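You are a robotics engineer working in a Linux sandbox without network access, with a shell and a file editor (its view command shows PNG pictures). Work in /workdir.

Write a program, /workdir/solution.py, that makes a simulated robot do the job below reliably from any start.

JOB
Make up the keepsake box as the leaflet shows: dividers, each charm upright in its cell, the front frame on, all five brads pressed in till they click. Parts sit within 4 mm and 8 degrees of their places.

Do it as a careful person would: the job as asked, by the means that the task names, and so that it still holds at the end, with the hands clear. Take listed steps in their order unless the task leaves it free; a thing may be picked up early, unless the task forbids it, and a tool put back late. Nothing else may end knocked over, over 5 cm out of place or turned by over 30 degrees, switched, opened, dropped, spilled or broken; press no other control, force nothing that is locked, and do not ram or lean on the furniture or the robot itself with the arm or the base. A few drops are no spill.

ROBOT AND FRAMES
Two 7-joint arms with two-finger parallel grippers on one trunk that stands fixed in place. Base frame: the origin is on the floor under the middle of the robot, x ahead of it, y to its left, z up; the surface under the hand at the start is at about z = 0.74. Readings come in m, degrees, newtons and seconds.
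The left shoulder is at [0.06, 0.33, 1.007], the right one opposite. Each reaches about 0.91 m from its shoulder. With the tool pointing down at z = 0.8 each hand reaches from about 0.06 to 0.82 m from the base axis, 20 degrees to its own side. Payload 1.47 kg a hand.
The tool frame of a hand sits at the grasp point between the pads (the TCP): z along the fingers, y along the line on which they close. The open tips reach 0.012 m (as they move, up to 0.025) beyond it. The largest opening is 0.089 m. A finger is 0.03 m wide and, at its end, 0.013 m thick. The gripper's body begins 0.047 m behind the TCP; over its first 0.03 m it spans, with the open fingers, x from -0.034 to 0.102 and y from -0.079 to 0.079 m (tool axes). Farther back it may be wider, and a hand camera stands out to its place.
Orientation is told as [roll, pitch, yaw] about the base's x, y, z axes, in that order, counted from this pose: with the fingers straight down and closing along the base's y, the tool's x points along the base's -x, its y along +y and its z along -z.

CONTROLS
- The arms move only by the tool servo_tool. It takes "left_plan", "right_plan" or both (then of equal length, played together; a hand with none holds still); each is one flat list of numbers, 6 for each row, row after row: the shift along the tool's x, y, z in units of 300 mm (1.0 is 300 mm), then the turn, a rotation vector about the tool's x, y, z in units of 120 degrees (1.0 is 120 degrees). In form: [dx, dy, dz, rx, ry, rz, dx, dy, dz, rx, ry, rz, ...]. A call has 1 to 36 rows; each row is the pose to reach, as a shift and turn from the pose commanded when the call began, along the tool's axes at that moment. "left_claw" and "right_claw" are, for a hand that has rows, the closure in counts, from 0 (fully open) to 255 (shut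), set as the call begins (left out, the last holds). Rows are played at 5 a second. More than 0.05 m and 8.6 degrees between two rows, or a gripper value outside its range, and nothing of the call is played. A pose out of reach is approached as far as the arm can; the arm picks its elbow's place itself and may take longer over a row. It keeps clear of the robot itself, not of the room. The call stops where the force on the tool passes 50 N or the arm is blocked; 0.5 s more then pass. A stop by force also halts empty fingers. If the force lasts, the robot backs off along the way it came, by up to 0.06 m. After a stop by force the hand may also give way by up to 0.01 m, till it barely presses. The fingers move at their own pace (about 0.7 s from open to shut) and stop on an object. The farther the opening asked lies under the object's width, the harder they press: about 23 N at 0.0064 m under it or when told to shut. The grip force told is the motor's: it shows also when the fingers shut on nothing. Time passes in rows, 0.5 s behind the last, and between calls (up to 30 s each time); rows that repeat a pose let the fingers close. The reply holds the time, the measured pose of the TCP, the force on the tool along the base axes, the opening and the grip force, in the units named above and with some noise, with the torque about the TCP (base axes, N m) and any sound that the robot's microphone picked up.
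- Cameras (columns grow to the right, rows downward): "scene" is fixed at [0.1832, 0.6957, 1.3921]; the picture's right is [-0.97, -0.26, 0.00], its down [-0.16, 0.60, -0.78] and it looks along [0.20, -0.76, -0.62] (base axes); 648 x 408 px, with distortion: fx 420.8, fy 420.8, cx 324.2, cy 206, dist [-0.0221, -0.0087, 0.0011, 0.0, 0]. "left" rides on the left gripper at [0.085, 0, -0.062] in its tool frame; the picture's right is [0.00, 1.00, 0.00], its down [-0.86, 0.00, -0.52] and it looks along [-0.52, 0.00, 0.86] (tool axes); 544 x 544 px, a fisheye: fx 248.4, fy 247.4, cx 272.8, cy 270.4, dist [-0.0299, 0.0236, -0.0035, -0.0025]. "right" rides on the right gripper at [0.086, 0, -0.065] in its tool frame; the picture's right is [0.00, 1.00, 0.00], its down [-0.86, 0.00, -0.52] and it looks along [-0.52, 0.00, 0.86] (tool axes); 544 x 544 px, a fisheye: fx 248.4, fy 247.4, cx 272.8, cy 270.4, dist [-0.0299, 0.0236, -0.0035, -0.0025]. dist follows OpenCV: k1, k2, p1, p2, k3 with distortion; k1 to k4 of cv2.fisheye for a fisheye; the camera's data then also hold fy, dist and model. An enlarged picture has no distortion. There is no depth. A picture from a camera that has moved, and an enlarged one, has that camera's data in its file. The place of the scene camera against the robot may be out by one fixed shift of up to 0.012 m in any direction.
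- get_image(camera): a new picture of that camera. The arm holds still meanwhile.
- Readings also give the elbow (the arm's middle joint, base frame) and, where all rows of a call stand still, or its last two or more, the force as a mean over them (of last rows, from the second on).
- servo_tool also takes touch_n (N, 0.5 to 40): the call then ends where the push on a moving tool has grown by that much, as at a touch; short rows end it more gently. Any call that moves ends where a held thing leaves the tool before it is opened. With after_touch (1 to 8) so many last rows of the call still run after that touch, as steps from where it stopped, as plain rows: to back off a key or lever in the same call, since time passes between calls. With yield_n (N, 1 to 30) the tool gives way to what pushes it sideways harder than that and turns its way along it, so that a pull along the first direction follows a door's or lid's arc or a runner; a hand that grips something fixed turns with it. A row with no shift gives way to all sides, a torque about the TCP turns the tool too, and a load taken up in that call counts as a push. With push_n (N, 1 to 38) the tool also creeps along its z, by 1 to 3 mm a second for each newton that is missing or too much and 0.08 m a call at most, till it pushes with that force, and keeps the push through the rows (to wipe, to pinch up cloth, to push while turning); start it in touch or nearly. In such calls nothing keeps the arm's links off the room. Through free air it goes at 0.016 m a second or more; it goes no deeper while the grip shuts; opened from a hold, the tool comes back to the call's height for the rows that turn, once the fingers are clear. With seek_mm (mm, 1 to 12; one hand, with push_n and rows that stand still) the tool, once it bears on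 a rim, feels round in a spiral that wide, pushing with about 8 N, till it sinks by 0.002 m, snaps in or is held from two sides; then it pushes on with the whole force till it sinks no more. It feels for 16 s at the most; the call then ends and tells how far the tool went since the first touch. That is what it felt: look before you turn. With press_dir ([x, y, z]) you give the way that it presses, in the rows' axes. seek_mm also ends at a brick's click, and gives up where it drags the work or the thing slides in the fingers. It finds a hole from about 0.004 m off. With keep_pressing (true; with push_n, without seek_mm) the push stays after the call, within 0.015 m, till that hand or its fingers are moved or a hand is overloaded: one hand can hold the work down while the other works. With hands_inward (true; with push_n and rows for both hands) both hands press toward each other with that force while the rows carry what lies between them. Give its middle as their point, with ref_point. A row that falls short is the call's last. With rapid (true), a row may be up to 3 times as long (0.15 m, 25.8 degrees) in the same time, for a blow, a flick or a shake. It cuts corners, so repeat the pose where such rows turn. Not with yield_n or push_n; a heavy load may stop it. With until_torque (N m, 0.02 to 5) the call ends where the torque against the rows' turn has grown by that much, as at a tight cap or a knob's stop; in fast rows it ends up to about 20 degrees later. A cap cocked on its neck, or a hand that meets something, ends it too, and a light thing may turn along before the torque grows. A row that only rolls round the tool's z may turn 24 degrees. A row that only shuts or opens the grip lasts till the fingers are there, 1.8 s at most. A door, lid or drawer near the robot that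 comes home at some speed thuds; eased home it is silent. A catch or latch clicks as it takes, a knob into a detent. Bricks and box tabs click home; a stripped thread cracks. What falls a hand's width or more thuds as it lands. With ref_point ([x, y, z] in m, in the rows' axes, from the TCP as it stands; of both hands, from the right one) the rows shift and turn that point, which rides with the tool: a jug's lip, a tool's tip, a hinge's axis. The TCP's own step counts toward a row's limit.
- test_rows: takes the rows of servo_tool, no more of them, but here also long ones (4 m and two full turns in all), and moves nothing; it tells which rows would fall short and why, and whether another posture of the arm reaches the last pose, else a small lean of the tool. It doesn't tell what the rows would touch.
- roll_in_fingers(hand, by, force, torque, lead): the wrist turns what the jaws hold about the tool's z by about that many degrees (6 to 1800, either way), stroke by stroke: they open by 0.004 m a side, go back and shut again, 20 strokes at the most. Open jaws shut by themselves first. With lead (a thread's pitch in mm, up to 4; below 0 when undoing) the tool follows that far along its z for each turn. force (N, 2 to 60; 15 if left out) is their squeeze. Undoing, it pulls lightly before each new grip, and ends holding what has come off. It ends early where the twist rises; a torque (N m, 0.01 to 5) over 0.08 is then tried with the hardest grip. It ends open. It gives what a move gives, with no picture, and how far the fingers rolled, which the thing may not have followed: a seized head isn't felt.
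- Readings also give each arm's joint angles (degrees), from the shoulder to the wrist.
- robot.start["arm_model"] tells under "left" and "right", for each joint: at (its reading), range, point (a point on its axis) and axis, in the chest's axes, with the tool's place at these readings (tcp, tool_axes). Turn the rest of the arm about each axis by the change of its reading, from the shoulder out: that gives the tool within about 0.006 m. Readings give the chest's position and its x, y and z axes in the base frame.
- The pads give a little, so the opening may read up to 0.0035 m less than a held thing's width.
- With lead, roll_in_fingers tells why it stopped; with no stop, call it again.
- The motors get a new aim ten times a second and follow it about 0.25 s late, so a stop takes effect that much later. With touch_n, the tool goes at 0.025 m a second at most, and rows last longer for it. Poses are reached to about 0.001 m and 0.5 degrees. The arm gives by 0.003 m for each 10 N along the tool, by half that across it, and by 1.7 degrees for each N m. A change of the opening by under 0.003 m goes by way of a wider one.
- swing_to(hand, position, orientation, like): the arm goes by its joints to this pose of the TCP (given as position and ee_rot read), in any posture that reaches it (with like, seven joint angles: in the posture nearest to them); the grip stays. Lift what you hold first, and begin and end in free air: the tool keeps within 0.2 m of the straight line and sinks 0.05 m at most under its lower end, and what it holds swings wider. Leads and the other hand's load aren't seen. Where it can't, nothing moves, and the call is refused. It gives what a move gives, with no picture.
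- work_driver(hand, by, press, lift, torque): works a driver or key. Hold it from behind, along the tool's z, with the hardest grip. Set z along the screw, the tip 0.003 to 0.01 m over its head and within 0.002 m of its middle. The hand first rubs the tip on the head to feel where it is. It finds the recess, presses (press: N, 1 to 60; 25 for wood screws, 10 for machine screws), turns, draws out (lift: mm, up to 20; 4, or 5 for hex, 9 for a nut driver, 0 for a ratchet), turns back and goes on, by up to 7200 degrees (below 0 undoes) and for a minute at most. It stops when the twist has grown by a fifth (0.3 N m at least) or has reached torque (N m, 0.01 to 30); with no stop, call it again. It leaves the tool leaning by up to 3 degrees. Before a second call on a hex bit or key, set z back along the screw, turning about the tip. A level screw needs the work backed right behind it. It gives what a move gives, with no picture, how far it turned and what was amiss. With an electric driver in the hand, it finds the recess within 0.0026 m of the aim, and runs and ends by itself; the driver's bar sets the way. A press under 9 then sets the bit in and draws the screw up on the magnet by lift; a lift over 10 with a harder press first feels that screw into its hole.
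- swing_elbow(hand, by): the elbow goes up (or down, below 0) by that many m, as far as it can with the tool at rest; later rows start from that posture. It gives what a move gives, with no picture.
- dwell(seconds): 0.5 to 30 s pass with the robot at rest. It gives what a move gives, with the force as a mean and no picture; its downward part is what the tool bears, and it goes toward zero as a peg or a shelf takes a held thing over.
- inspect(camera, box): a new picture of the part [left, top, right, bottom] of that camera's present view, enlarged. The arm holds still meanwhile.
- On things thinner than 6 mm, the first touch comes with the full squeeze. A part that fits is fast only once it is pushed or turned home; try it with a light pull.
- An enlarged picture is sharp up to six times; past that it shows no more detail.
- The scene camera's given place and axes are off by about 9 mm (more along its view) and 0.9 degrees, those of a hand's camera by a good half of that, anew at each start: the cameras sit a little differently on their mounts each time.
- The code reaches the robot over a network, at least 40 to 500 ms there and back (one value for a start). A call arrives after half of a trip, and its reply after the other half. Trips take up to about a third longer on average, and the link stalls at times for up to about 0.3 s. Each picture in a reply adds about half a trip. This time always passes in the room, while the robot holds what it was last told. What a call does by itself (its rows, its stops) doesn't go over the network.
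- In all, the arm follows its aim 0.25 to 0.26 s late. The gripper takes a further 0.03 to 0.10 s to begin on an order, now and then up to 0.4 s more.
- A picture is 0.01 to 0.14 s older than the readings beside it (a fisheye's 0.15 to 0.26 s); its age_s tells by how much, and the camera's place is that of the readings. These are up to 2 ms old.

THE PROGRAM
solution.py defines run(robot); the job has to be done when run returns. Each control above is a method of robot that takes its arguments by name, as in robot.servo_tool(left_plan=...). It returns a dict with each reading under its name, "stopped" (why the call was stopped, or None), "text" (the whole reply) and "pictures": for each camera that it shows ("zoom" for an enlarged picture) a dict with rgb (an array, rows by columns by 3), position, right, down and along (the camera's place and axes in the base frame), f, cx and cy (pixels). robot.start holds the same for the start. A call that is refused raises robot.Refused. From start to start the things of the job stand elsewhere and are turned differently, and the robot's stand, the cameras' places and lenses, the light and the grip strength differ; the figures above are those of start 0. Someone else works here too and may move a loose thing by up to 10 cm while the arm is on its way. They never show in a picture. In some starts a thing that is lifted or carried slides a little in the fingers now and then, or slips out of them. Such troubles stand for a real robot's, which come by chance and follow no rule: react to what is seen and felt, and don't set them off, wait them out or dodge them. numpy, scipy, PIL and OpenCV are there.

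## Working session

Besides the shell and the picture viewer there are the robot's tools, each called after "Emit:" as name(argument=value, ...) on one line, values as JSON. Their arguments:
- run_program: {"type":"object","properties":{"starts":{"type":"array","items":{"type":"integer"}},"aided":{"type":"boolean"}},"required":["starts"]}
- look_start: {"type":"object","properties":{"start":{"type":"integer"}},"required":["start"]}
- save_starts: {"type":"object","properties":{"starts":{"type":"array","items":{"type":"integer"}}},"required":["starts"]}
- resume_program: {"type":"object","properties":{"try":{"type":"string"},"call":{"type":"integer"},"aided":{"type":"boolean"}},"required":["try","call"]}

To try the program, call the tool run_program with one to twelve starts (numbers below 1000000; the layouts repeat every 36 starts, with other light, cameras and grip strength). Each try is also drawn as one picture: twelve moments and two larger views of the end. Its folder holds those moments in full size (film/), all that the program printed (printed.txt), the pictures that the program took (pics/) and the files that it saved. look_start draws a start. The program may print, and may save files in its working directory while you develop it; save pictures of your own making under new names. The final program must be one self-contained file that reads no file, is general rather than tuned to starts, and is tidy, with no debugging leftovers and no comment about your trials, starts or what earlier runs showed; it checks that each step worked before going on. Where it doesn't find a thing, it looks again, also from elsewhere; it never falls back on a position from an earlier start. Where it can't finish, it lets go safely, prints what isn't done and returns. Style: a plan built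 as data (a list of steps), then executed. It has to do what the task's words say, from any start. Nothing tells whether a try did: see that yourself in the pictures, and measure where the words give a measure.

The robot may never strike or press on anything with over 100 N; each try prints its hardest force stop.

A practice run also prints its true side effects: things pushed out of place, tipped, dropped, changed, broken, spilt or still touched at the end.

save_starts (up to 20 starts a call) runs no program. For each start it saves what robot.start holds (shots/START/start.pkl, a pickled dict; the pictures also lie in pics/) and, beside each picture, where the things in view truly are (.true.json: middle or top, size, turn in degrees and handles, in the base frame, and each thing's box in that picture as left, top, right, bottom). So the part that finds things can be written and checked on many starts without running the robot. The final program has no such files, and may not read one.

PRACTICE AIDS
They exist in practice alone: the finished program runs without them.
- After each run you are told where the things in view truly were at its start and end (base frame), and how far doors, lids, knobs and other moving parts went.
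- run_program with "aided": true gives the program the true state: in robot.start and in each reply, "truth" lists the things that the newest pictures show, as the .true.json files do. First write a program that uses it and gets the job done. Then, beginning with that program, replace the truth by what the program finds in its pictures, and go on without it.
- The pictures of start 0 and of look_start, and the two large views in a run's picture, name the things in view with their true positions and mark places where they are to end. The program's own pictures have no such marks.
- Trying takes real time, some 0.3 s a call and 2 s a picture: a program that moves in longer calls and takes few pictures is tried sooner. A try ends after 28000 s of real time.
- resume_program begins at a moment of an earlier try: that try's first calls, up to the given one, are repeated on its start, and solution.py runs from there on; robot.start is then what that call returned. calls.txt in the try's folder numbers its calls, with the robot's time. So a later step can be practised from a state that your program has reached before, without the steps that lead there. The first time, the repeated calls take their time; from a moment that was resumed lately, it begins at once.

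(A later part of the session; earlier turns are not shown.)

```bash
cd /workdir; cat src/f2_parts.py src/f3_kinds.py src/g_room.py
```

```text
SURE, LIKELY = 0.8, 0.56


@dataclass(frozen=True)
class Colour:
    """Ranges of hue (degrees), of its depth and of brightness, in the terms of tones()."""
    hue: float
    spread: float
    depth: tuple
    light: tuple = (-4, 1)

    def likeness(self, tone):
        light, red, green = np.moveaxis(tone, -1, 0)
        depth = np.hypot(red, green)
        astray = np.abs((np.degrees(np.arctan2(green, red)) - self.hue + 180) % 360 - 180)
        slopes = ((self.spread - astray) / (0.7 * self.spread), (depth - self.depth[0]) / (0.3 * self.depth[0]),
                  (self.depth[1] - depth) / 0.1, np.minimum(light - self.light[0], self.light[1] - light) / 0.3)
        return np.prod([np.clip(0.5 + slope, 0, 1) for slope in slopes], axis=0)


def likeness(colours, tone):
    return np.max([colour.likeness(tone) for colour in colours], axis=0)


@dataclass(eq=False)
class Kind:
    """A kind of part: its shape, the colours that it is known by and its lesser ones.

    Markings tells from a view how well a pose suits the part's way round. Clarity is the share of its edges that a
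    good picture shows."""
    name: str
    shape: Shape
    colours: list
    lesser: list = field(default_factory=list)
    markings: callable = None
    clarity: float = 1.0
    clicks: bool = False


@dataclass
class Fit:
    """A part's pose, the share of its edges that the pictures bear out, and whether they show its way round."""
    place: np.ndarray
    agreement: float
    checked: bool = True


def shadow(shape, place, eye, chart):
    """The cells of a chart that the part covers, as seen from the eye."""
    cover = np.zeros(chart.shape, np.uint8)
    eye = apply(inverse(chart.plane), eye)
    for solid in shape.solids:
        rays = apply(inverse(chart.plane) @ place, solid.corners) - eye
        cells = chart.reach - (eye - rays * eye[2] / rays[:, 2:])[:, :2] / chart.step
        cv2.fillConvexPoly(cover, cv2.convexHull(np.round(16 * cells[:, ::-1]).astype(np.int32)), 1, shift=4)
    return cover


def matches(shape, colours, rest, views, point, reach, known):
    """Slides the part's outline, lying in that way and turned all round, over its colours in the views.

    Known are (shape, pose) pairs whose colour does not count. Gives the chart of the places within reach of the
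    point, the poses tried at the point, and a map of scores for each of them."""
    step = max(0.6 * MM, shape.radius / 50, reach / 90)
    band = int(np.ceil(max(4 * MM, shape.radius / 12) / step))
    yaws = np.arange(0, 360 / (shape.likeness_turns if rest[2, 2] ** 2 > 0.9 else 1), min(15, 0.35 / shape.radius))
    places = [shape.resting(turn("z", yaw) @ rest, point) for yaw in yaws]
    plane = shift(*point[:2], apply(places[0], shape.corners)[:, 2].mean())
    patch, middles = Chart(plane, 1.35 * shape.radius + band * step, step), Chart(plane, reach, step)
    chart = Chart(plane, (patch.reach + middles.reach) * step, step)
    scores = np.zeros((len(places), *middles.shape))
    for view in views:
        image = (likeness(colours, tones(chart.draw(view), view.white)) * view.shows(chart.points)).astype(np.float32)
        for other, place in known:
            image *= 1 - cv2.dilate(shadow(other, place, view.eye, chart), np.ones((3, 3), np.uint8))
        for score, place in zip(scores, places):
            cover = shadow(shape, place, view.eye, patch)
            model = 1.7 * cover - 0.7 * cv2.dilate(cover, np.ones((2 * band + 1,) * 2, np.uint8))
            score += cv2.matchTemplate(image, model.astype(np.float32), cv2.TM_CCORR) / max(cover.sum(), 1) / len(views)
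    return middles, places, scores


def candidate(kind, rests, view, point, reach, known, tried):
    """The score and the middle of the likeliest thing of this kind within reach, away from the tried points."""
    best = (0.0, point)
    for rest in rests:
        middles, _, scores = matches(kind.shape, kind.colours, rest, [view], point, reach, known)
        scores = scores.max(axis=0)
        for spot in tried:
            scores *= np.linalg.norm((middles.points - spot)[..., :2], axis=-1) > 0.015 + kind.shape.radius / 8
        if scores.max() > best[0]:
            best = (scores.max(), middles.point(np.unravel_index(scores.argmax(), scores.shape)))
    return best


def edge_marks(kind, view, place, reach):
    """Looks across each edge that the view should show, as far as the reach, for the nearest step in colour.

    Gives the edge points, the directions across them, how far along those the steps lie and how clear they are."""
    shape, eye = kind.shape, apply(inverse(place), view.eye)
    point, along, first, second = shape.edges.transpose(1, 0, 2)
    sight = unit(eye - point)
    facing = np.sort([(first * sight).sum(axis=1), (second * sight).sum(axis=1)], axis=0)
    rim = (facing[0] < 0) & (facing[1] > 0)
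    crease = (facing[0] > 0.12) & ((first * second).sum(axis=1) < 0.6)
    chosen = np.flatnonzero((rim | crease) & (np.abs((along * sight).sum(axis=1)) < 0.93))
    lifted = point[chosen] + 0.2 * MM * (first + second)[chosen]
    hidden = np.any([solid.hides(lifted, eye) for solid in [*shape.solids, *shape.trimmings]], axis=0)
    chosen = chosen[~hidden & view.shows(apply(place, lifted))]
    across = unit(np.cross(along[chosen], sight[chosen]))
    across *= np.where((across * (first + second)[chosen]).sum(axis=1, keepdims=True) < 0, -1, 1)
    points, across, along = apply(place, point[chosen]), across @ place[:3, :3].T, along[chosen] @ place[:3, :3].T
    if not len(points):
        return points, across, np.zeros(0), np.zeros(0)
    step = max(reach / 12, 0.6 * view.grain(points))
    offsets = np.arange(-17, 18) * step
    probes = points[:, None] + offsets[:, None] * across[:, None]
    rgb = sum(view.sample(view.project(probes + aside * along[:, None])) / 3 for aside in (-0.5 * MM, 0, 0.5 * MM))
    tone = tones(rgb, view.white)
    rise = tone[:, 4:] + tone[:, 3:-1] - tone[:, 1:-3] - tone[:, :-4]
    steep = np.linalg.norm(rise * (0.5, 1.2, 1.2), axis=-1)[:, 1:-1]
    like = likeness(kind.colours + kind.lesser, tone)
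    within, beyond, offsets = like[:, :-6], like[:, 6:], offsets[3:-3]
    clear = np.tanh(steep / 0.15) * (0.2 + 0.8 * within) * np.where(rim[chosen, None], 1 - 0.5 * beyond, 0.2 + 0.8 * beyond)
    peaks = (steep[:, 1:-1] >= steep[:, :-2]) & (steep[:, 1:-1] > steep[:, 2:])
    merit = clear[:, 1:-1] * peaks * np.exp(-(offsets[1:-1] / reach) ** 2)
    rows, best = np.arange(len(points)), merit.argmax(axis=1) + 1
    before, at, after = (steep[rows, best + side] for side in (-1, 0, 1))
    finer = np.clip(0.5 * (after - before) / np.maximum(2 * at - before - after, 1e-6), -0.5, 0.5)
    return points, across, offsets[best] + finer * step, clear[rows, best] * (merit.max(axis=1) > 0)


def fit_edges(kind, views, guess, shifts, turns, reaches=(5, 3.5, 2.5, 1.6, 1, 1), axes=np.eye(3)):
    """Moves the guess till the part's edges lie on those in the views.

    The guess is in doubt by the shifts (millimetres) and turns (degrees), along the given axes or else the base's."""
    place = guess
    doubt = np.concatenate([np.broadcast_to(shifts, 3) * MM, np.radians(np.broadcast_to(turns, 3))])
    prior = np.kron(np.eye(2), axes.T) / doubt[:, None]
    for reach in np.array(reaches) * MM:
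        middle = apply(place, kind.shape.middle)
        points, across, offsets, clear = (np.concatenate(part) for part in zip(*(
            edge_marks(kind, view, place, reach) for view in views)))
        slopes = np.hstack([across, np.cross(points - middle, across)])
        moved = np.array([*(middle - apply(guess, kind.shape.middle)),
                          *Rotation.from_matrix(place[:3, :3] @ guess[:3, :3].T).as_rotvec()])
        change, misses = np.zeros(6), offsets
        for tolerance in (reach, reach / 2, reach / 4):
            weights = clear / (1 + (misses / tolerance) ** 2) ** 2 / (1.5 * reach) ** 2
            change = np.linalg.solve(slopes.T * weights @ slopes + prior.T @ prior,
                                     slopes.T * weights @ offsets - prior.T @ prior @ moved)
            misses = offsets - slopes @ change
        place = pose(middle) @ nudge(change) @ pose(-middle) @ place
    agreement = np.minimum(clear / 0.4, 1) * np.exp(-(misses / (0.6 * MM)) ** 2)
    return Fit(place, agreement.sum() / max(len(agreement), 20) / kind.clarity)


def icon_likeness(icon, shape, view, place):
    """How like its icon the top of a charm looks, from -1 to 1; nan if the view does not show it."""
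    chart = Chart(place @ shift(z=25.5 * MM), 15.5 * MM, 0.25 * MM)
    if apply(inverse(place), view.eye)[2] < 0.06 or view.shows(chart.points[::6, ::6]).mean() < 0.9:
        return np.nan
    image = cv2.blur(chart.draw(view).mean(axis=-1), (8, 8))
    return max(np.corrcoef(image[row:row + 104:8, column:column + 104:8].ravel(), icon.ravel())[0, 1]
               for row in range(6, 23, 2) for column in range(6, 23, 2))


def holes_likeness(shape, view, place):
    """Near 1 if the frame's lone hole shows where it should, and 0.56 if bare wood does; nan if that spot is hidden."""
    chart = Chart(place @ pose(shape.holes[0]), 6 * MM, 0.5 * MM)
    if not view.shows(chart.points[::4, ::4]).all():
        return np.nan
    image = cv2.blur(chart.draw(view).mean(axis=-1), (5, 5))
    return 0.56 + 0.44 * (1 - image[7:-7, 7:-7].min() / np.median(image))


def notch_likeness(shape, view, place):
    """Over 0.8 if a divider's faces are more broken where its notches should be than where it should be whole."""
    eye, along = apply(inverse(place), view.eye), unit(shape.slides[0][:3, 3])
    breaks = []
    for point, cut in shape.notches:
        outward = (point - shape.middle) * (1 - np.abs(along)) / (2.5 * MM, 2.5 * MM, 7 * MM)
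        outward = np.where(np.abs(outward) > 0.99, outward, 0)
        row = apply(place, point + np.array([-9, -2, 0, 2, 9])[:, None] * MM * along)
        heart = apply(place, shape.middle + along * (point @ along))
        crossed = any(solid.distance(heart) < 3 * MM for solid in view.blockers)
        if unit(eye - point) @ outward > 0.25 and view.shows(row).all() and not crossed:
            tone = tones(view.sample(view.project(row)[None])[0], view.white)
            step = np.linalg.norm(tone[1:-1, None] - tone[[0, -1]], axis=-1).min(axis=1).max()
            breaks.append((min(step, 0.3) - 0.12) * (1 if cut else -1))
    return 0.8 + np.mean(breaks) if breaks else np.nan


def right_way_round(kind, views, fit):
    """Gives a fit the half turn that the part's markings may call for. If neither way suits them, it is void."""
    options = [fit.place, fit.place @ kind.shape.flip]
    scores = np.array([[kind.markings(kind.shape, view, place) for place in options] for view in views])
    scores = scores[np.isfinite(scores).all(axis=1)]
    if not len(scores):
        return replace(fit, checked=False)
    scores = scores.mean(axis=0)
    return Fit(options[scores.argmax()], fit.agreement * (scores.max() > 0.55))


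def colour_share(kind, view, place):
    """How much of the part's outline in the view has the colours that it is known by."""
    shape = kind.shape
    chart = Chart(pose(apply(place, shape.middle), view.pose[:3, :3]), 1.3 * shape.radius, shape.radius / 40)
    inside = (shadow(shape, place, view.eye, chart) > 0) & view.shows(chart.points)
    return likeness(kind.colours, tones(chart.draw(view), view.white))[inside].sum() / max(inside.sum(), 1)


def ends_amiss(kind, views, place):
    """Whether a long part's colour stops short of one of its ends, or goes on beyond it, in all views of that spot."""
    for point, inside in kind.shape.ends:
        point = apply(place, [point])
        coloured = [likeness(kind.colours, tones(view.sample(view.project(point)[None]), view.white)).item() > 0.35
                    for view in views if view.shows(point).all()]
        if coloured and inside not in coloured:
            return True
    return False


def broad(ground):
    return [solid for solid in ground if solid.half[:2].min() > 0.05]


def height_over(ground, points):
    """How far the lowest of the points is above the level blocks under them. A pin may stick in a narrow block."""
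    least = np.inf
    for solid in ground:
        local = (points - solid.pose[:3, 3]) @ solid.pose[:3, :3]
        heights = local[(np.abs(local[:, :2]) < solid.half[:2]).all(axis=1), 2] - solid.half[2]
        if solid.pose[2, 2] > 0.999:
            least = min([least, *(heights if broad([solid]) else heights[heights > -4 * MM])])
    return least


def refine(kind, views, guess, ground):
    """Fits a part from a guess. Unless the views clearly say otherwise, it keeps its lean and lies on the ground."""
    shape, finely = kind.shape, (3.5, 2.5, 1.6, 1, 1)
    fit = fit_edges(kind, views, guess, (10, 10, 10 if shape.wobble else 0.3), (0.1, 0.1, 17))
    options = [(0.05, fit)]
    if shape.wobble:
        options.append((0, fit_edges(kind, views, fit.place, 10, (shape.wobble, shape.wobble, 17), finely)))
        height = height_over(ground, apply(fit.place, shape.outline))
        if abs(height) < 15 * MM:
            sight = apply(fit.place, shape.middle) - views[-1].eye
            lowered = pose(-height * sight / sight[2]) @ fit.place
            options.append((0.1, fit_edges(kind, views, lowered, (5, 5, 0.3), (0.1, 0.1, 6), finely)))
    for _, fit in options:
        height = height_over(ground, apply(fit.place, shape.outline))
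        fit.agreement -= 10 * max(0.0, height - 3 * MM) + (height < -6 * MM)
    fit = max(options, key=lambda option: option[0] + option[1].agreement)[1]
    if fit.agreement <= 0 or max(colour_share(kind, view, fit.place) for view in views) < 0.2:
        return Fit(fit.place, 0.0)
    sunk = -min(0.0, height_over(broad(ground), apply(fit.place, shape.outline)))
    fit = Fit(raised(fit.place, sunk), fit.agreement - 0.6 * ends_amiss(kind, views, fit.place))
    return right_way_round(kind, views, fit) if kind.markings else fit


def guesses(kind, views, point, reach, ground, known):
    """Poses that a part within reach of the point may have: the best upright one, then the others by their score."""
    shape = kind.shape
    around = Chart(pose((*point[:2], 1)), reach, reach / 2).points.reshape(-1, 3)
    floors = {round(1 - height_over(solids, spot[None]), 3) for spot in around for solids in (broad(ground), ground)}
    scored = []
    for rest in shape.rests:
        found = []
        for floor in floors - {-np.inf}:
            middles, places, scores = matches(shape, kind.colours + kind.lesser, rest, views,
                                              np.array([*point[:2], floor]), reach, known)
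            for place, score in zip(places, scores):
                cell = np.unravel_index(score.argmax(), score.shape)
                found.append((score.max(), pose(middles.point(cell) - middles.plane[:3, 3]) @ place))
        distinct = []
        for score, place in sorted(found, key=lambda option: -option[0]):
            apart = [gap(place, other) for _, other in distinct]
            if score > 0.15 and len(distinct) < 4 and all(distance > 7 * MM or angle > 20 for distance, angle in apart):
                distinct.append((score, place))
        if rest is shape.rests[0]:
            yield from (place for _, place in distinct[:1])
        scored += [(score - 0.03 * rank, place) for rank, (score, place) in enumerate(distinct)]
    ranked = [place for _, place in sorted(scored, key=lambda option: -option[0])]
    yield from ranked[:8]
    for place, way in itertools.product(ranked[:2], range(0, 360, 90) if shape.wobble else ()):
        middle = apply(place, shape.middle)
        yield pose(middle) @ turn("z", way) @ turn("y", shape.wobble) @ turn("z", -way) @ pose(-middle) @ place


def locate(kind, views, point, reach, ground, known=(), hints=()):
    """The best fit for a part that lies within reach of the point. Hints are poses that are tried first and favoured."""
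    best, bar = Fit(np.eye(4), 0.0), 0.0
    views = [view.behind([solid for solid in ground if solid.distance(point) < 0.05 + kind.shape.radius]) for view in views]
    for index, guess in enumerate(itertools.chain(hints, guesses(kind, views, point, reach, ground, known))):
        fit = refine(kind, views, guess, ground)
        if fit.agreement > bar:
            best, bar = fit, fit.agreement + (0.07 if index < len(hints) and fit.agreement > LIKELY else 0.02)
        if best.agreement > SURE:
            break
    slid = [refine(kind, views, best.place @ slide, ground) for slide in kind.shape.slides if best.agreement > 0.3]
    return max([best, *slid], key=lambda fit: fit.agreement)


PLYWOOD = [Colour(36, 9, (0.3, 0.63), (-4, -0.5)), Colour(42, 7, (0.205, 0.48), (-0.95, 1))]
GOLD, GLARE = Colour(47, 6.5, (0.54, 2)), Colour(57, 9, (0.25, 2), (-0.3, 1))
LONG_DIVIDER = Kind("long divider", LONG, PLYWOOD, markings=notch_likeness)
SHORT_DIVIDER = Kind("short divider", SHORT, PLYWOOD, markings=notch_likeness)
FRONT_FRAME = Kind("front frame", FRAME, [Colour(24, 9, (0.16, 0.55))], markings=holes_likeness, clarity=0.84)
BRAD_STRIP = Kind("brad strip", STRIP, [Colour(38, 5.5, (0.26, 0.54))])
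BRASS_BRAD = Kind("brass brad", BRASS, [GOLD, GLARE], clicks=True)
FLOWER_BRAD = Kind("flower brad", FLOWER, [Colour(0, 13, (0.3, 2))], [GOLD, GLARE], clicks=True)
ICONS = """
|             |   .:+*+:.   |             |   :...:     |             |     :+.     |     +:+.    |     ...     |             |
|   .     .   |  .+#####+.  |             |   ++:++.    | .*#*.  +#*: |    .+*+     |    + : +    |     . .     |  .....      |
|     . ..    |  +*******+  |             |  .+***+.    |.####* *####:|   .+###+    |    .: .:    |  .  . .. .  | .+***+..... |
|    : + :.   | .*********. |         ++*.|  .+****.    |+#####*#####*|  .+#####+   |     .*:     |    .: :.    |:**********+:|
|   .  .  .   | .*********. |:*+.    +#**:|  .+****.    |+###########*|  :*******.  |      *      |   . + * ..  |+***********+|
|     :*:  .  | .****#****. | :###**###*  |   :***+.    |.###########:|  +#######:  |      *      |...:++*++:...|+****##*#***+|
|.:+:.*#*.:+:.| .*#######*. |  :##:**+#:  |   :****::.  | :#########* |  :*******:  |      +      |.    *#*    .|+****#*+*#**+|
|  .  :*:     |  :*#####*:  |   :##++##   |  .*******:  |  :#######*  |  :+******:  |      +      |...:++*++:...|+******+*#**+|
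|   .  .  .   |   :*###*:.  |    .*###:   |  :******#:  |   :#####+   |  +*##**#*:  |      +      |  .. * + .   |+****#***#**+|
|   .: + :    |   .++:++.   |      ..     |  :******#:  |    :###+    |  +*##**#*:  |      +      |    .: :.    |+*****###***+|
|    .. .     |    :++*:    |             |  .*****##:  |     :#+     |  :*******:  |     .*      |  . .. .  .  |:***********+|
|   .     .   |    .***.    |             |  .+*****+.  |      +      | .+*****#*:  |     *#      |     . .     | ............|
|             |    .+*+.    |             |   .+**+:.   |             | .********+  |     :+      |     ...     |             |
"""
WHITE, BLACK = 1, -1


def charm(index, name, colour, ink):
    icon = np.array([[" .:+*#".index(mark) for mark in line.split("|")[index + 1]] for line in ICONS.strip().splitlines()])
    either_way_up = np.array_equal(icon, icon[::-1, ::-1])
    shape = replace(CHARM, turns=2) if either_way_up else CHARM
    return Kind(f"{name} charm", shape, [colour], markings=partial(icon_likeness, ink * icon))


CHARMS = [charm(index, *looks) for index, looks in enumerate([
    ("snowflake", Colour(-140, 18, (0.22, 2)), WHITE), ("balloon", Colour(49, 8, (0.5, 2)), BLACK),
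    ("bird", Colour(100, 26, (0.18, 2)), WHITE), ("cat", Colour(-16, 16, (0.17, 0.5)), BLACK),
    ("heart", Colour(3, 11, (0.42, 2)), WHITE), ("birdcage", Colour(44, 11, (0.125, 0.34)), BLACK),
    ("key", Colour(179, 20, (0.2, 2)), WHITE), ("flower", Colour(-76, 32, (0.15, 2)), WHITE),
    ("camera", Colour(30, 7.5, (0.57, 2)), BLACK)])]


# ------------------------------------------------------------------------------------------------------ getting about

ATTITUDES = np.array([turn("z", way) @ turn("y", tilt) @ turn("z", yaw - way) @ TOOL_DOWN for tilt in (0, 14, 28, 40)
                      for way in (range(0, 360, 45) if tilt else [0]) for yaw in range(0, 360, 30)])


def furniture(box):
    """The table, the mat, the wall, the leaflet that leans behind the box and the dividers' stands."""
    leaflet = block((0, 60), (-195, 255), (0, 305)).moved(shift(0.132, 0, -0.009) @ turn("y", 28))
    solids = [block((-240, 360), (-1500, 600), (-60, -9)), block((-211, 112), (-360, 362), (-9, 0)),
              block((350, 500), (-1500, 1500), (-60, 1500)), leaflet]
    solids += [block((x - 6, x + 6), (y - 7, y + 7), (0, 10)) for x in (-139, -181) for y in (-290, -180, -53, 53)]
    return [solid.moved(box) for solid in solids]


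def slant(tools):
    """The angle in degrees between the fingers and straight down."""
    return np.degrees(np.arccos(np.clip(-tools[..., 2, 2], -1, 1)))


def viewpoint(hand, point, distance, obstacles, earlier=(), leaning=False):
    """The cost and the tool pose of the handiest look at the point from a side that the earlier tool poses lack."""
    tools = ATTITUDES.copy()
    tools[:, :3, 3] = point - tools[:, :3, :3] @ (CAMERA + CAMERA_AIM * distance)
    joints, margin = hand.arm.solve(tools)
    steepness = np.degrees(np.arccos(-(tools[:, :3, :3] @ CAMERA_AIM)[:, 2]))
    cost = np.abs(joints - hand.joints).max(axis=1) / 4 + ((steepness - 22) / 22) ** 2
    cost += (slant(tools) / 40) ** 2 * (not leaning) + np.maximum(0, 1 - margin / 20)
    for other in earlier:
        apart = np.degrees(np.arccos(np.clip((tools[:, :3, :3] * other[:3, :3]).sum(axis=1), -1, 1)))
        cost += 3 * np.maximum(0, 1 - apart[:, 0] / 80) + 4 * leaning * np.maximum(0, 1 - apart[:, 2] / 40)
    free = (margin > 4) & (clearance(tools, hand.balls(), obstacles) > 0.02)
    cost = np.where(free, cost, np.inf)
    return cost.min(), tools[cost.argmin()]


def joint_way(arm, first, last):
    shares = np.linspace(0, 1, 41)
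    return shares, arm.forward(first + shares[:, None] * (last - first))[0]


def stays_clear(poses, balls, obstacles, margin):
    """Whether a way keeps the margin; near its ends it need keep no more than the ends do."""
    room = clearance(poses, balls, obstacles, margin)
    needed = np.interp(np.linspace(0, 1, len(poses)), (0, 0.2, 0.8, 1), (room[0], margin, margin, room[-1]))
    return (room >= needed - 2 * MM).all()


def route(arm, start, goal, balls, obstacles, margin):
    """Rows that lead from one tool pose to another, in reach and clear of the obstacles; None if there are none."""
    shares, poses = joint_way(arm, *arm.solve([start, goal])[0])
    for end, index, weight in ((start, 0, 1 - shares), (goal, -1, shares)):
        error = Rotation.from_matrix(end[:3, :3] @ poses[index, :3, :3].T).as_rotvec()
        poses[:, :3, :3] = Rotation.from_rotvec(weight[:, None] * error).as_matrix() @ poses[:, :3, :3]
    flat = np.array([start[:2, 3], goal[:2, 3]]) - arm.shoulder[:2]
    radius = np.interp(shares, (0, 1), np.linalg.norm(flat, axis=1))
    bearing = np.interp(shares, (0, 1), np.arctan2(flat[:, 1], flat[:, 0]))
    height = np.interp(shares, (0, 1), (start[2, 3], goal[2, 3]))
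    bulge = np.minimum(1, 6 * np.minimum(shares, 1 - shares))
    detours = itertools.product((0, 0.03, 0.07, 0.12, 0.2, -0.04, -0.1), (0, 0.015, 0.04, 0.08, 0.15))
    for inward, lift in sorted(detours, key=lambda detour: abs(detour[0]) + 3 * detour[1]):
        poses[:, 0, 3] = arm.shoulder[0] + (radius - inward * bulge) * np.cos(bearing)
        poses[:, 1, 3] = arm.shoulder[1] + (radius - inward * bulge) * np.sin(bearing)
        poses[:, 2, 3] = height + lift * bulge
        if stays_clear(poses, balls, obstacles, margin) and (arm.solve(poses[3:-3:2])[1] > 0).all():
            return paced(poses)
    return None


def paced(poses, pace=0.038, turn_pace=7.8):
    """The same way in rows of even effort."""
    steps = [gap(a, b) for a, b in zip(poses, poses[1:])]
    effort = np.cumsum([0] + [max(distance / pace, angle / turn_pace, 1e-6) for distance, angle in steps])
    places = np.interp(np.linspace(0, effort[-1], int(effort[-1]) + 2)[1:], effort, np.arange(len(poses)))
    return [between(poses[int(place)], poses[min(int(place) + 1, len(poses) - 1)], place % 1) for place in places]


def travel(hand, goal, obstacles):
    """Takes the hand, and what it holds, to a tool pose through free air."""
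    balls = hand.balls()
    joints = hand.arm.solve([goal])[0][0]
    far = np.abs(joints - hand.joints).max() > np.radians(15)
    free = far and hand.load is None and stays_clear(joint_way(hand.arm, hand.joints, joints)[1], balls, obstacles, 0.03)
    if not (free and hand.swing(goal, joints)):
        rows = route(hand.arm, hand.aim, goal, balls, obstacles, 0.012)
        if rows is None:
            raise Trouble("there is no clear way for the arm")
        hand.play(rows)
    if not hand.readings["stopped"]:
        hand.settle()
    distance, angle = gap(hand.tool, goal)
    if distance > 6 * MM or angle > 3:
        raise Trouble(f"the {hand.name} hand did not get to where it was sent ({hand.readings['stopped']})")
```

```bash
cd /workdir; cat src/h_planner.py src/i_bench.py
```

```text
# ----------------------------------------------------------------------------------------------------- choosing holds

HOVER = 0.055


@dataclass
class Move:
    """One carry: the hand, the width it grips, its pose at the pick, the part's pose in it, and where that goes."""
    hand: Hand
    width: float
    pick: np.ndarray
    held: np.ndarray
    goal: np.ndarray
    final: bool
    cost: float
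    passes: bool = False


def hold_costs(hands, shape, pinch, place, obstacles, play, drop, budget):
    """What each hold costs with the part at that place: an array over hands, the part's spins, attitudes and spots.

    Holds that would cost more than the budget are not looked into."""
    tools = place @ shape.spins[:, None, None] @ pinch.tools
    samples = tools[:, :, tools.shape[2] // 10]
    slanted = (slant(samples) / 35) ** 2
    posture = np.full((len(hands), *slanted.shape), np.inf)
    tried = (slanted < 3.6) & (slanted + pinch.costs.min(axis=1) < budget)
    for index, hand in enumerate(hands if tried.any() else ()):
        margin = hand.arm.solve([*samples[tried], *(shift(z=HOVER) @ samples[tried])])[1].reshape(2, -1).min(axis=0)
        posture[index, tried] = np.where(margin > 3, slanted[tried] + np.maximum(0, 1 - margin / 25), np.inf)
    wanted = posture.min(axis=0)[..., None] + pinch.costs < budget
    fit = np.full(wanted.shape, np.inf)
    for lift in np.arange(0, drop + 1e-6, 2 * MM):
        lifted = shift(z=lift) @ tools[wanted]
        fingers = clearance(lifted, finger_balls(pinch.width, play), obstacles, 2.5 * MM)
        clear = fingers > 0.5 * MM
        body = np.zeros(len(lifted))
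        body[clear] = clearance(lifted[clear], body_balls(pinch.width + play), obstacles, 15 * MM)
        cost = 120 * lift + 0.3 * (1 - fingers / (2.5 * MM)) + 0.8 * (1 - body / (15 * MM))
        fit[wanted] = np.where(body > 1 * MM, cost, np.inf)
        wanted &= ~np.isfinite(fit)
    return posture[..., None] + fit


def choose_move(hands, shape, pinches, start, goal, obstacles, stages=list, habits=(0,), at_start=()):
    """The first carry on the cheapest way from start to goal, by way of the stages if need be; or None.

    The habits are an extra cost for each hand. At the start there may be further obstacles."""
    def survey(place, play, drop, budget, further=()):
        return [hold_costs(hands, shape, pinch, place, [*obstacles, *further], play, drop, budget) for pinch in pinches]

    def best_of(costs):
        return np.concatenate([cost.min(axis=1).reshape(len(hands), -1) for cost in costs], axis=1)

    own = np.concatenate([pinch.costs.ravel() for pinch in pinches]) + 1.5
    places, to_go = [goal], np.zeros(1)
    for budget, good in ((1.3, 3.4), (2.6, 5.5), (6, 6.5)):
        picks, puts = survey(start, PICK_PLAY, 0, budget, at_start), [survey(goal, PUT_PLAY, shape.drop, budget)]
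        first = own + best_of(picks) + np.array(habits)[:, None]
        if (first + best_of(puts[0])).min() < good:
            break
    else:
        places += stages() if np.isfinite(first).any() else []
        puts += [survey(place, PUT_PLAY, shape.drop, 4.5) for place in places[1:]]
        bests = np.array([best_of(put) for put in puts])
        links = np.array([(own + best + bests).min(axis=(1, 2)) for best in bests])
        to_go = np.array([0.0, *links[1:, 0]])
        for _ in range(2):
            to_go = np.minimum(to_go, (links + to_go).min(axis=1))
    totals = np.array([first + best_of(put) + rest for put, rest in zip(puts, to_go)])
    if not np.isfinite(totals).any():
        return None
    target, hand, hold = np.unravel_index(totals.argmin(), totals.shape)
    holds = [(index, *cell) for index, pinch in enumerate(pinches) for cell in np.ndindex(pinch.costs.shape)]
    index, attitude, spot = holds[hold]
    pinch = pinches[index]
    here, there = (shape.spins[costs[index][hand, :, attitude, spot].argmin()] for costs in (picks, puts[target]))
    tool = here @ pinch.tools[attitude, spot]
    return Move(hands[hand], pinch.width, start @ tool, inverse(tool), places[target] @ there @ inverse(here), target == 0,
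                totals.min())


def choose_drag(hands, shape, start, obstacles):
    """The level shift that leads a part, past the obstacles and not off its support, to where it is best gripped."""
    balls = shape.balls(raised(start, 1 * MM))
    higher = [solid for solid in obstacles if solid.corners()[:, 2].max() > balls[:, 2].min() + 1 * MM]
    ways = [apply(turn("z", angle), (length, 0, 0)) for length in (0.012, 0.03, 0.08, 0.22) for angle in range(0, 360, 30)]

    def cost(way):
        room = clearance([pose(way * share) for share in np.linspace(0, 1, 20)], balls, higher, 0.02)
        scrape = max(0, min(room[0], 0) - room.min())
        beyond = apply(pose(way + 0.01 * unit(way)) @ start, shape.middle)
        if scrape > 1.5 * MM or not np.isfinite(height_over(obstacles, beyond[None])):
            return np.inf
        grip = min((hold_costs(hands, shape, pinch, pose(way) @ start, obstacles, PICK_PLAY + 2 * MM, 0, 2.6)
                    + pinch.costs).min() for pinch in shape.pinches)
        return min(grip, 6) - 100 * room[-1] + 2000 * scrape + 15 * np.linalg.norm(way)

    return min(ways, key=cost)


def choose_passing(hands, shape, start, goal, obstacles, point):
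    """The cheapest carry to a point in the air at which the other hand can take the part on to its goal; or None."""
    options = []
    for (giver, taker), offer, yaw in itertools.product((hands, hands[::-1]), shape.offers, range(0, 360, 45)):
        meeting = shape.resting(turn("z", yaw) @ offer, point)
        first = choose_move([giver], shape, shape.giving, start, meeting, obstacles)
        if first is not None:
            tool = first.goal @ inverse(first.held)
            facing = tool[:3, 2] @ (taker.arm.shoulder - giver.arm.shoulder) > 0.1
            second = facing and choose_move([taker], shape, shape.pinches, meeting, goal, obstacles,
                                            at_start=hand_bulk(tool, first.width))
            options += [replace(first, final=False, passes=True, cost=first.cost + second.cost)] if second else []
    return min(options, key=lambda move: move.cost, default=None)


# ---------------------------------------------------------------------------------------------------------- the bench

MAT_HEIGHT = 0.749
PARKED = {name: shift(0.32, y, 1.05) @ turn("z", 90) @ TOOL_DOWN for name, y in (("left", 0.58), ("right", -0.55))}
LOOKOUTS = [(-0.09, 0.32), (-0.09, 0.1), (-0.09, -0.14), (-0.09, -0.38), (0.16, -0.38), (0.16, -0.14), (0.16, 0.32)]
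SWEEP = 0.15
RIM_COLOUR = np.array([0.85, 0.81, 0.73])
KIT = [FRONT_FRAME, BRAD_STRIP, *[LONG_DIVIDER] * 2, *[SHORT_DIVIDER] * 2, *CHARMS, FLOWER_BRAD, *[BRASS_BRAD] * 4]


@dataclass(eq=False)
class Part:
    """One thing on the table. Its place is None while it is lost or held."""
    kind: Kind
    place: np.ndarray = None
    last_seen: np.ndarray = None
    step: "Step" = None
    seated: bool = False
    stuck: bool = False
    sounds: list = field(default_factory=list)

    @property
    def clicked(self):
        return self.sounds[-1:] == ["snap"]

    @property
    def shape(self):
        return self.kind.shape

    @property
    def middle(self):
        return apply(self.place, self.shape.middle)

    def lose(self):
        self.last_seen, self.place, self.seated = self.middle, None, False


class Bench:
    """What is known of the table, and the looking that keeps it so."""

    def __init__(self, robot):
        readings = dict(robot.start)
        self.hands = [Hand(robot, name, readings) for name in ("left", "right")]
        self.parts = [Part(kind) for kind in KIT]
        self.frame = self.parts[KIT.index(FRONT_FRAME)]
        self.box = self.home = None
        self.active = None
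        self.done = set()

    def others(self, part=None):
        return [other for other in self.parts if other is not part and other.place is not None]

    def ground(self, part=None):
        """All that stands on the table, but for this part."""
        things = [solid for other in self.others(part) for solid in other.shape.blocks(other.place)]
        return furniture(self.home) + BOX.blocks(self.box) + things

    def airspace(self):
        """What a hand on its way keeps clear of: the ground, and a layer over it in which loose things may lie."""
        layer = block((-240, 360), (-600, 500), (-9, 34)).moved(self.home)
        return [layer] + [solid for solid in self.ground() if solid.corners()[:, 2].max() > self.home[2, 3] + 34 * MM]

    def partner(self, hand):
        return self.hands[hand is self.hands[0]]

    def move(self, hand, tool):
        """Takes a hand to a tool pose, past the other."""
        travel(hand, tool, self.airspace() + self.partner(hand).bulk())

    def park(self, hand):
        if gap(hand.tool, PARKED[hand.name])[0] > 0.02:
            self.move(hand, PARKED[hand.name])

    def send(self, hand, tool):
        """Takes a hand to a tool pose, once the other is out of the way."""
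        self.park(self.partner(hand))
        self.active = hand
        self.move(hand, tool)

    def view_from(self, point, distance, earlier=(), hands=None, leaning=False):
        """Brings a hand's camera to bear on the point, and gives that hand."""
        hands = hands or [hand for hand in self.hands if hand.load is not None] or self.hands
        options = [(*viewpoint(hand, point, distance, self.airspace(), earlier, leaning), hand) for hand in hands]
        cost, tool, hand = min(options, key=lambda option: option[0] + 0.8 * (option[2] is not self.active))
        if not np.isfinite(cost):
            raise Trouble("no camera can be brought to the spot")
        self.send(hand, tool)
        return hand

    # The box

    def sight_box(self):
        """Finds the box roughly, from the height at which the left hand starts."""
        hand = self.hands[0]
        start = hand.aim
        for x, y in ((0, 0), (-0.06, 0.12), (-0.06, -0.1), (0.06, 0)):
            hand.glide(shift(x, y) @ start)
            box, score = spot_box(hand.look(), MAT_HEIGHT)
            if score > 1.8:
                self.box, self.home = box, pose(box[:3, 3])
                return
        raise Trouble("the box is not in sight")

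    def box_sighting(self, hand):
        """Looks for the box anew. Gives its rough pose and a view with its holes."""
        tools = []
        for aside in (0, 0, 0.12, -0.12):
            self.view_from(self.box[:3, 3] + (0, aside, BOX_TOP), 0.29, tools, [hand])
            tools.append(hand.tool)
            rough = spot_box(hand.look(), self.box[2, 3])[0]
            view = hand.look_closely(apply(rough, BOX_HOLES * (1.25, 1.25, 1)))
            options = [(box, spot_holes(view, box, BOX_HOLES, BOX.hole_radius, 0.02))
                       for box in (rough @ turn("z", angle) for angle in (0, 90, 180, 270))]
            box, holes = max(options, key=lambda option: len(option[1]))
            if len(holes) == len(BOX_HOLES):
                return box, (view, holes)
        raise Trouble("the box's holes are not to be seen")

    def calibrate(self, hand):
        """Measures the box's pose, how the hand's camera sits on its mount, and its colour cast."""
        box, sighting = self.box_sighting(hand)
        sightings, tools = [sighting], [hand.tool]
        for aside in (0.04, -0.04, 0):
            box, hand.mount, _ = fit_mount(sightings, box)
            self.view_from(apply(box, (0, aside, BOX_TOP)), 0.25, tools, [hand], leaning=True)
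            tools.append(hand.tool)
            view = hand.look_closely(apply(box, BOX_HOLES * (1.2, 1.2, 1)))
            sightings.append((view, spot_holes(view, box, BOX_HOLES, BOX.hole_radius, 0.02)))
        box, hand.mount, miss = fit_mount(sightings, box)
        if miss > 0.15 * MM or sum(len(holes) for _, holes in sightings) < 15:
            raise Trouble("the views of the box do not agree")
        self.box, self.home = pose(box[:3, 3]) @ turn("z", heading(box)), pose(box[:3, 3])
        rim = apply(box, [between(pose(BOX_HOLES[a]), pose(BOX_HOLES[b]), share)[:3, 3]
                          for a, b in ((1, 2), (2, 4), (4, 3), (3, 1)) for share in np.linspace(0.1, 0.9, 20)])
        colours = [view.sample(view.project(rim[view.shows(rim)])[None])[0] for view, _ in sightings]
        hand.white = np.median(np.concatenate(colours), axis=0) / RIM_COLOUR

    def level(self, box):
        return pose((*box[:2, 3], self.box[2, 3])) @ turn("z", heading(box))

    def move_box(self, box):
        self.box = self.level(box)
        for part in self.parts:
            if part.seated:
                part.place = self.box @ part.step.seat

    def box_in_place(self, view, blockers):
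        """Checks the box's pose by its open holes, and by the frame once that is on; follows a small shift."""
        frame = self.frame
        view = view.behind([solid for part in self.others(frame) for solid in part.shape.blocks(part.place)] + blockers)
        shape, place, slack = BOX, self.box, 6 * MM
        if frame.seated:
            fit = fit_edges(FRONT_FRAME, [view], frame.place, (4, 4, 0.1), (0.05, 0.05, 2))
            if fit.agreement < LIKELY:
                return False
            shape, place, slack = FRAME, fit.place, 2 * MM
        holes = np.array([hole for hole in shape.holes if view.shows(Chart(place @ pose(hole), 8 * MM, 4 * MM).points).all()])
        found = spot_holes(view, place, holes, shape.hole_radius, slack) if len(holes) else {}
        seen, miss = fit_holes(view, found, place, holes, slack / 2) if found else (place, 0.0)
        if miss > 0.7 * MM or len(found) < 2 and not frame.seated:
            return False
        self.move_box(seen @ inverse(frame.step.seat) if frame.seated else seen)
        return True

    def find_box(self, hand):
        """Finds the box again after it has been moved; under the frame, by the frame."""
        if self.frame.seated:
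            self.move_box(self.examine(self.frame, 0.1).place @ inverse(self.frame.step.seat))
        else:
            box, (view, found) = self.box_sighting(hand)
            self.move_box(fit_holes(view, found, box, BOX_HOLES, 0.02)[0])

    # The parts

    def fit(self, part, views, point, reach, hints=()):
        """Locates the part near the point. A pose in the box's walls, or one that a twin of the part has, is void."""
        twins = [other for other in self.others(part) if other.kind.colours == part.kind.colours]
        fit = locate(part.kind, views, point, reach, self.ground(part), [(twin.shape, twin.place) for twin in twins], hints)
        middle = apply(fit.place, part.shape.middle)
        taken = any(np.linalg.norm(middle - twin.middle) < 9 * MM for twin in twins)
        walled = min(solid.distance(middle) for solid in BOX.blocks(self.box)) < 0
        return Fit(fit.place, 0.0) if taken or walled and not part.kind.clicks else fit

    def examine(self, part, reach=0.02):
        """Looks at a part from two sides, or from three if need be, and gives its fit."""
        views = []
        for _ in range(3):
            hand = self.view_from(part.middle, 0.15 + 0.8 * part.shape.radius + reach, [view.tool for view in views])
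            views.append(hand.look_closely(part.shape.surroundings(part.place, reach)))
            if len(views) > 1:
                fit = self.fit(part, views, part.middle, reach, [part.place])
                if fit.agreement > LIKELY:
                    return fit
        raise Trouble(f"the {part.kind.name} is not where it was taken to be")

    def review(self, part):
        """Takes the part's place from a close look; if that does not show it, it is lost."""
        try:
            part.place = self.examine(part).place
        except Trouble:
            part.lose()

    def search(self, wanted):
        """Looks for lost parts where they were last seen and then all over the table, in two rounds from two sides."""
        near = [(*part.last_seen[:2], self.home[2, 3]) for part in wanted if part.last_seen is not None]
        for points in (near, apply(self.home, [(x, y, 0) for x, y in LOOKOUTS])):
            earlier = [[] for _ in points]
            for keen, (point, tools) in itertools.product((False, True), zip(np.array(points), earlier)):
                missing = [part for part in wanted if part.place is None]
                if not missing:
                    return
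                hand = self.view_from(point, 0.3, tools)
                tools.append(hand.tool)
                for part in self.sweep(hand, point, missing, keen):
                    self.review(part)

    def sweep(self, hand, point, missing, keen):
        """Finds what it can of the missing parts round a point, from where the hand is. Gives those still in doubt.

        A keen sweep also follows up faint signs, and signs on top of other things."""
        wide = hand.look().behind([solid for solid in furniture(self.home) if lean(solid.pose) > 1])
        tried, doubtful = {part.kind: [] for part in missing}, []
        for part in missing:
            kind = part.kind
            known = [(other.shape, other.place) for other in self.others() if other.kind.colours == kind.colours
                     or not keen and not (kind.clicks and other.kind is BRAD_STRIP)] + [(BOX, self.box)] * (not keen)
            rests = part.shape.rests if keen or part.last_seen is not None else part.shape.rests[:1]
            while part.place is None and len(tried[kind]) < 3 + keen:
                score, middle = candidate(kind, rests, wide, point, SWEEP, known, tried[kind])
                if score < (0.17 if keen else 0.3):
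                    break
                view = hand.look_closely(middle + (part.shape.radius + 0.015) * np.vstack([np.eye(3)[:2], -np.eye(3)[:2]]))
                fit = self.fit(part, [view], middle, 0.02)
                if fit.agreement > 0.45:
                    part.place = fit.place
                    plain = fit.agreement > 0.72 and fit.checked and lean(fit.place) < 1
                    if not plain or kind.clicks or part.last_seen is not None:
                        doubtful.append(part)
                else:
                    tried[kind].append(middle)
        return doubtful

    def things(self, part):
        """All that stands higher than the mat, but for this part."""
        return [solid for solid in self.ground(part) if solid.corners()[:, 2].max() > self.home[2, 3] + 1 * MM]

    def free_spots(self, part):
        """The two spots on the mat nearest to the box that have room for the part."""
        shape, things, spots = part.shape, self.things(part), []
        points = Chart(self.home @ shift(x=-0.05), (0.16 - shape.radius / 2, 0.36 - shape.radius), 0.02).points.reshape(-1, 3)
        room = np.min([solid.distance(points + 5 * MM * UP) for solid in things], axis=0)
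        merit = np.minimum(room, shape.radius + 0.05) - 0.03 * np.linalg.norm(points - self.home[:3, 3], axis=1)
        for _ in range(2):
            spots.append(points[merit.argmax()])
            merit[np.linalg.norm(points - spots[-1], axis=1) < 0.1] = -1
        return spots

    def stages(self, part):
        """Poses in which the part could be set down on the mat."""
        shape = part.shape
        places = [shape.resting(turn("z", yaw) @ stance, spot) for spot in self.free_spots(part)
                  for stance in shape.stances for yaw in range(0, 360 if lean(stance) else 360 // shape.turns, 45)]
        return [place for place, free in zip(places, clearance(places, shape.balls(), self.things(part))) if free > 4 * MM]
```

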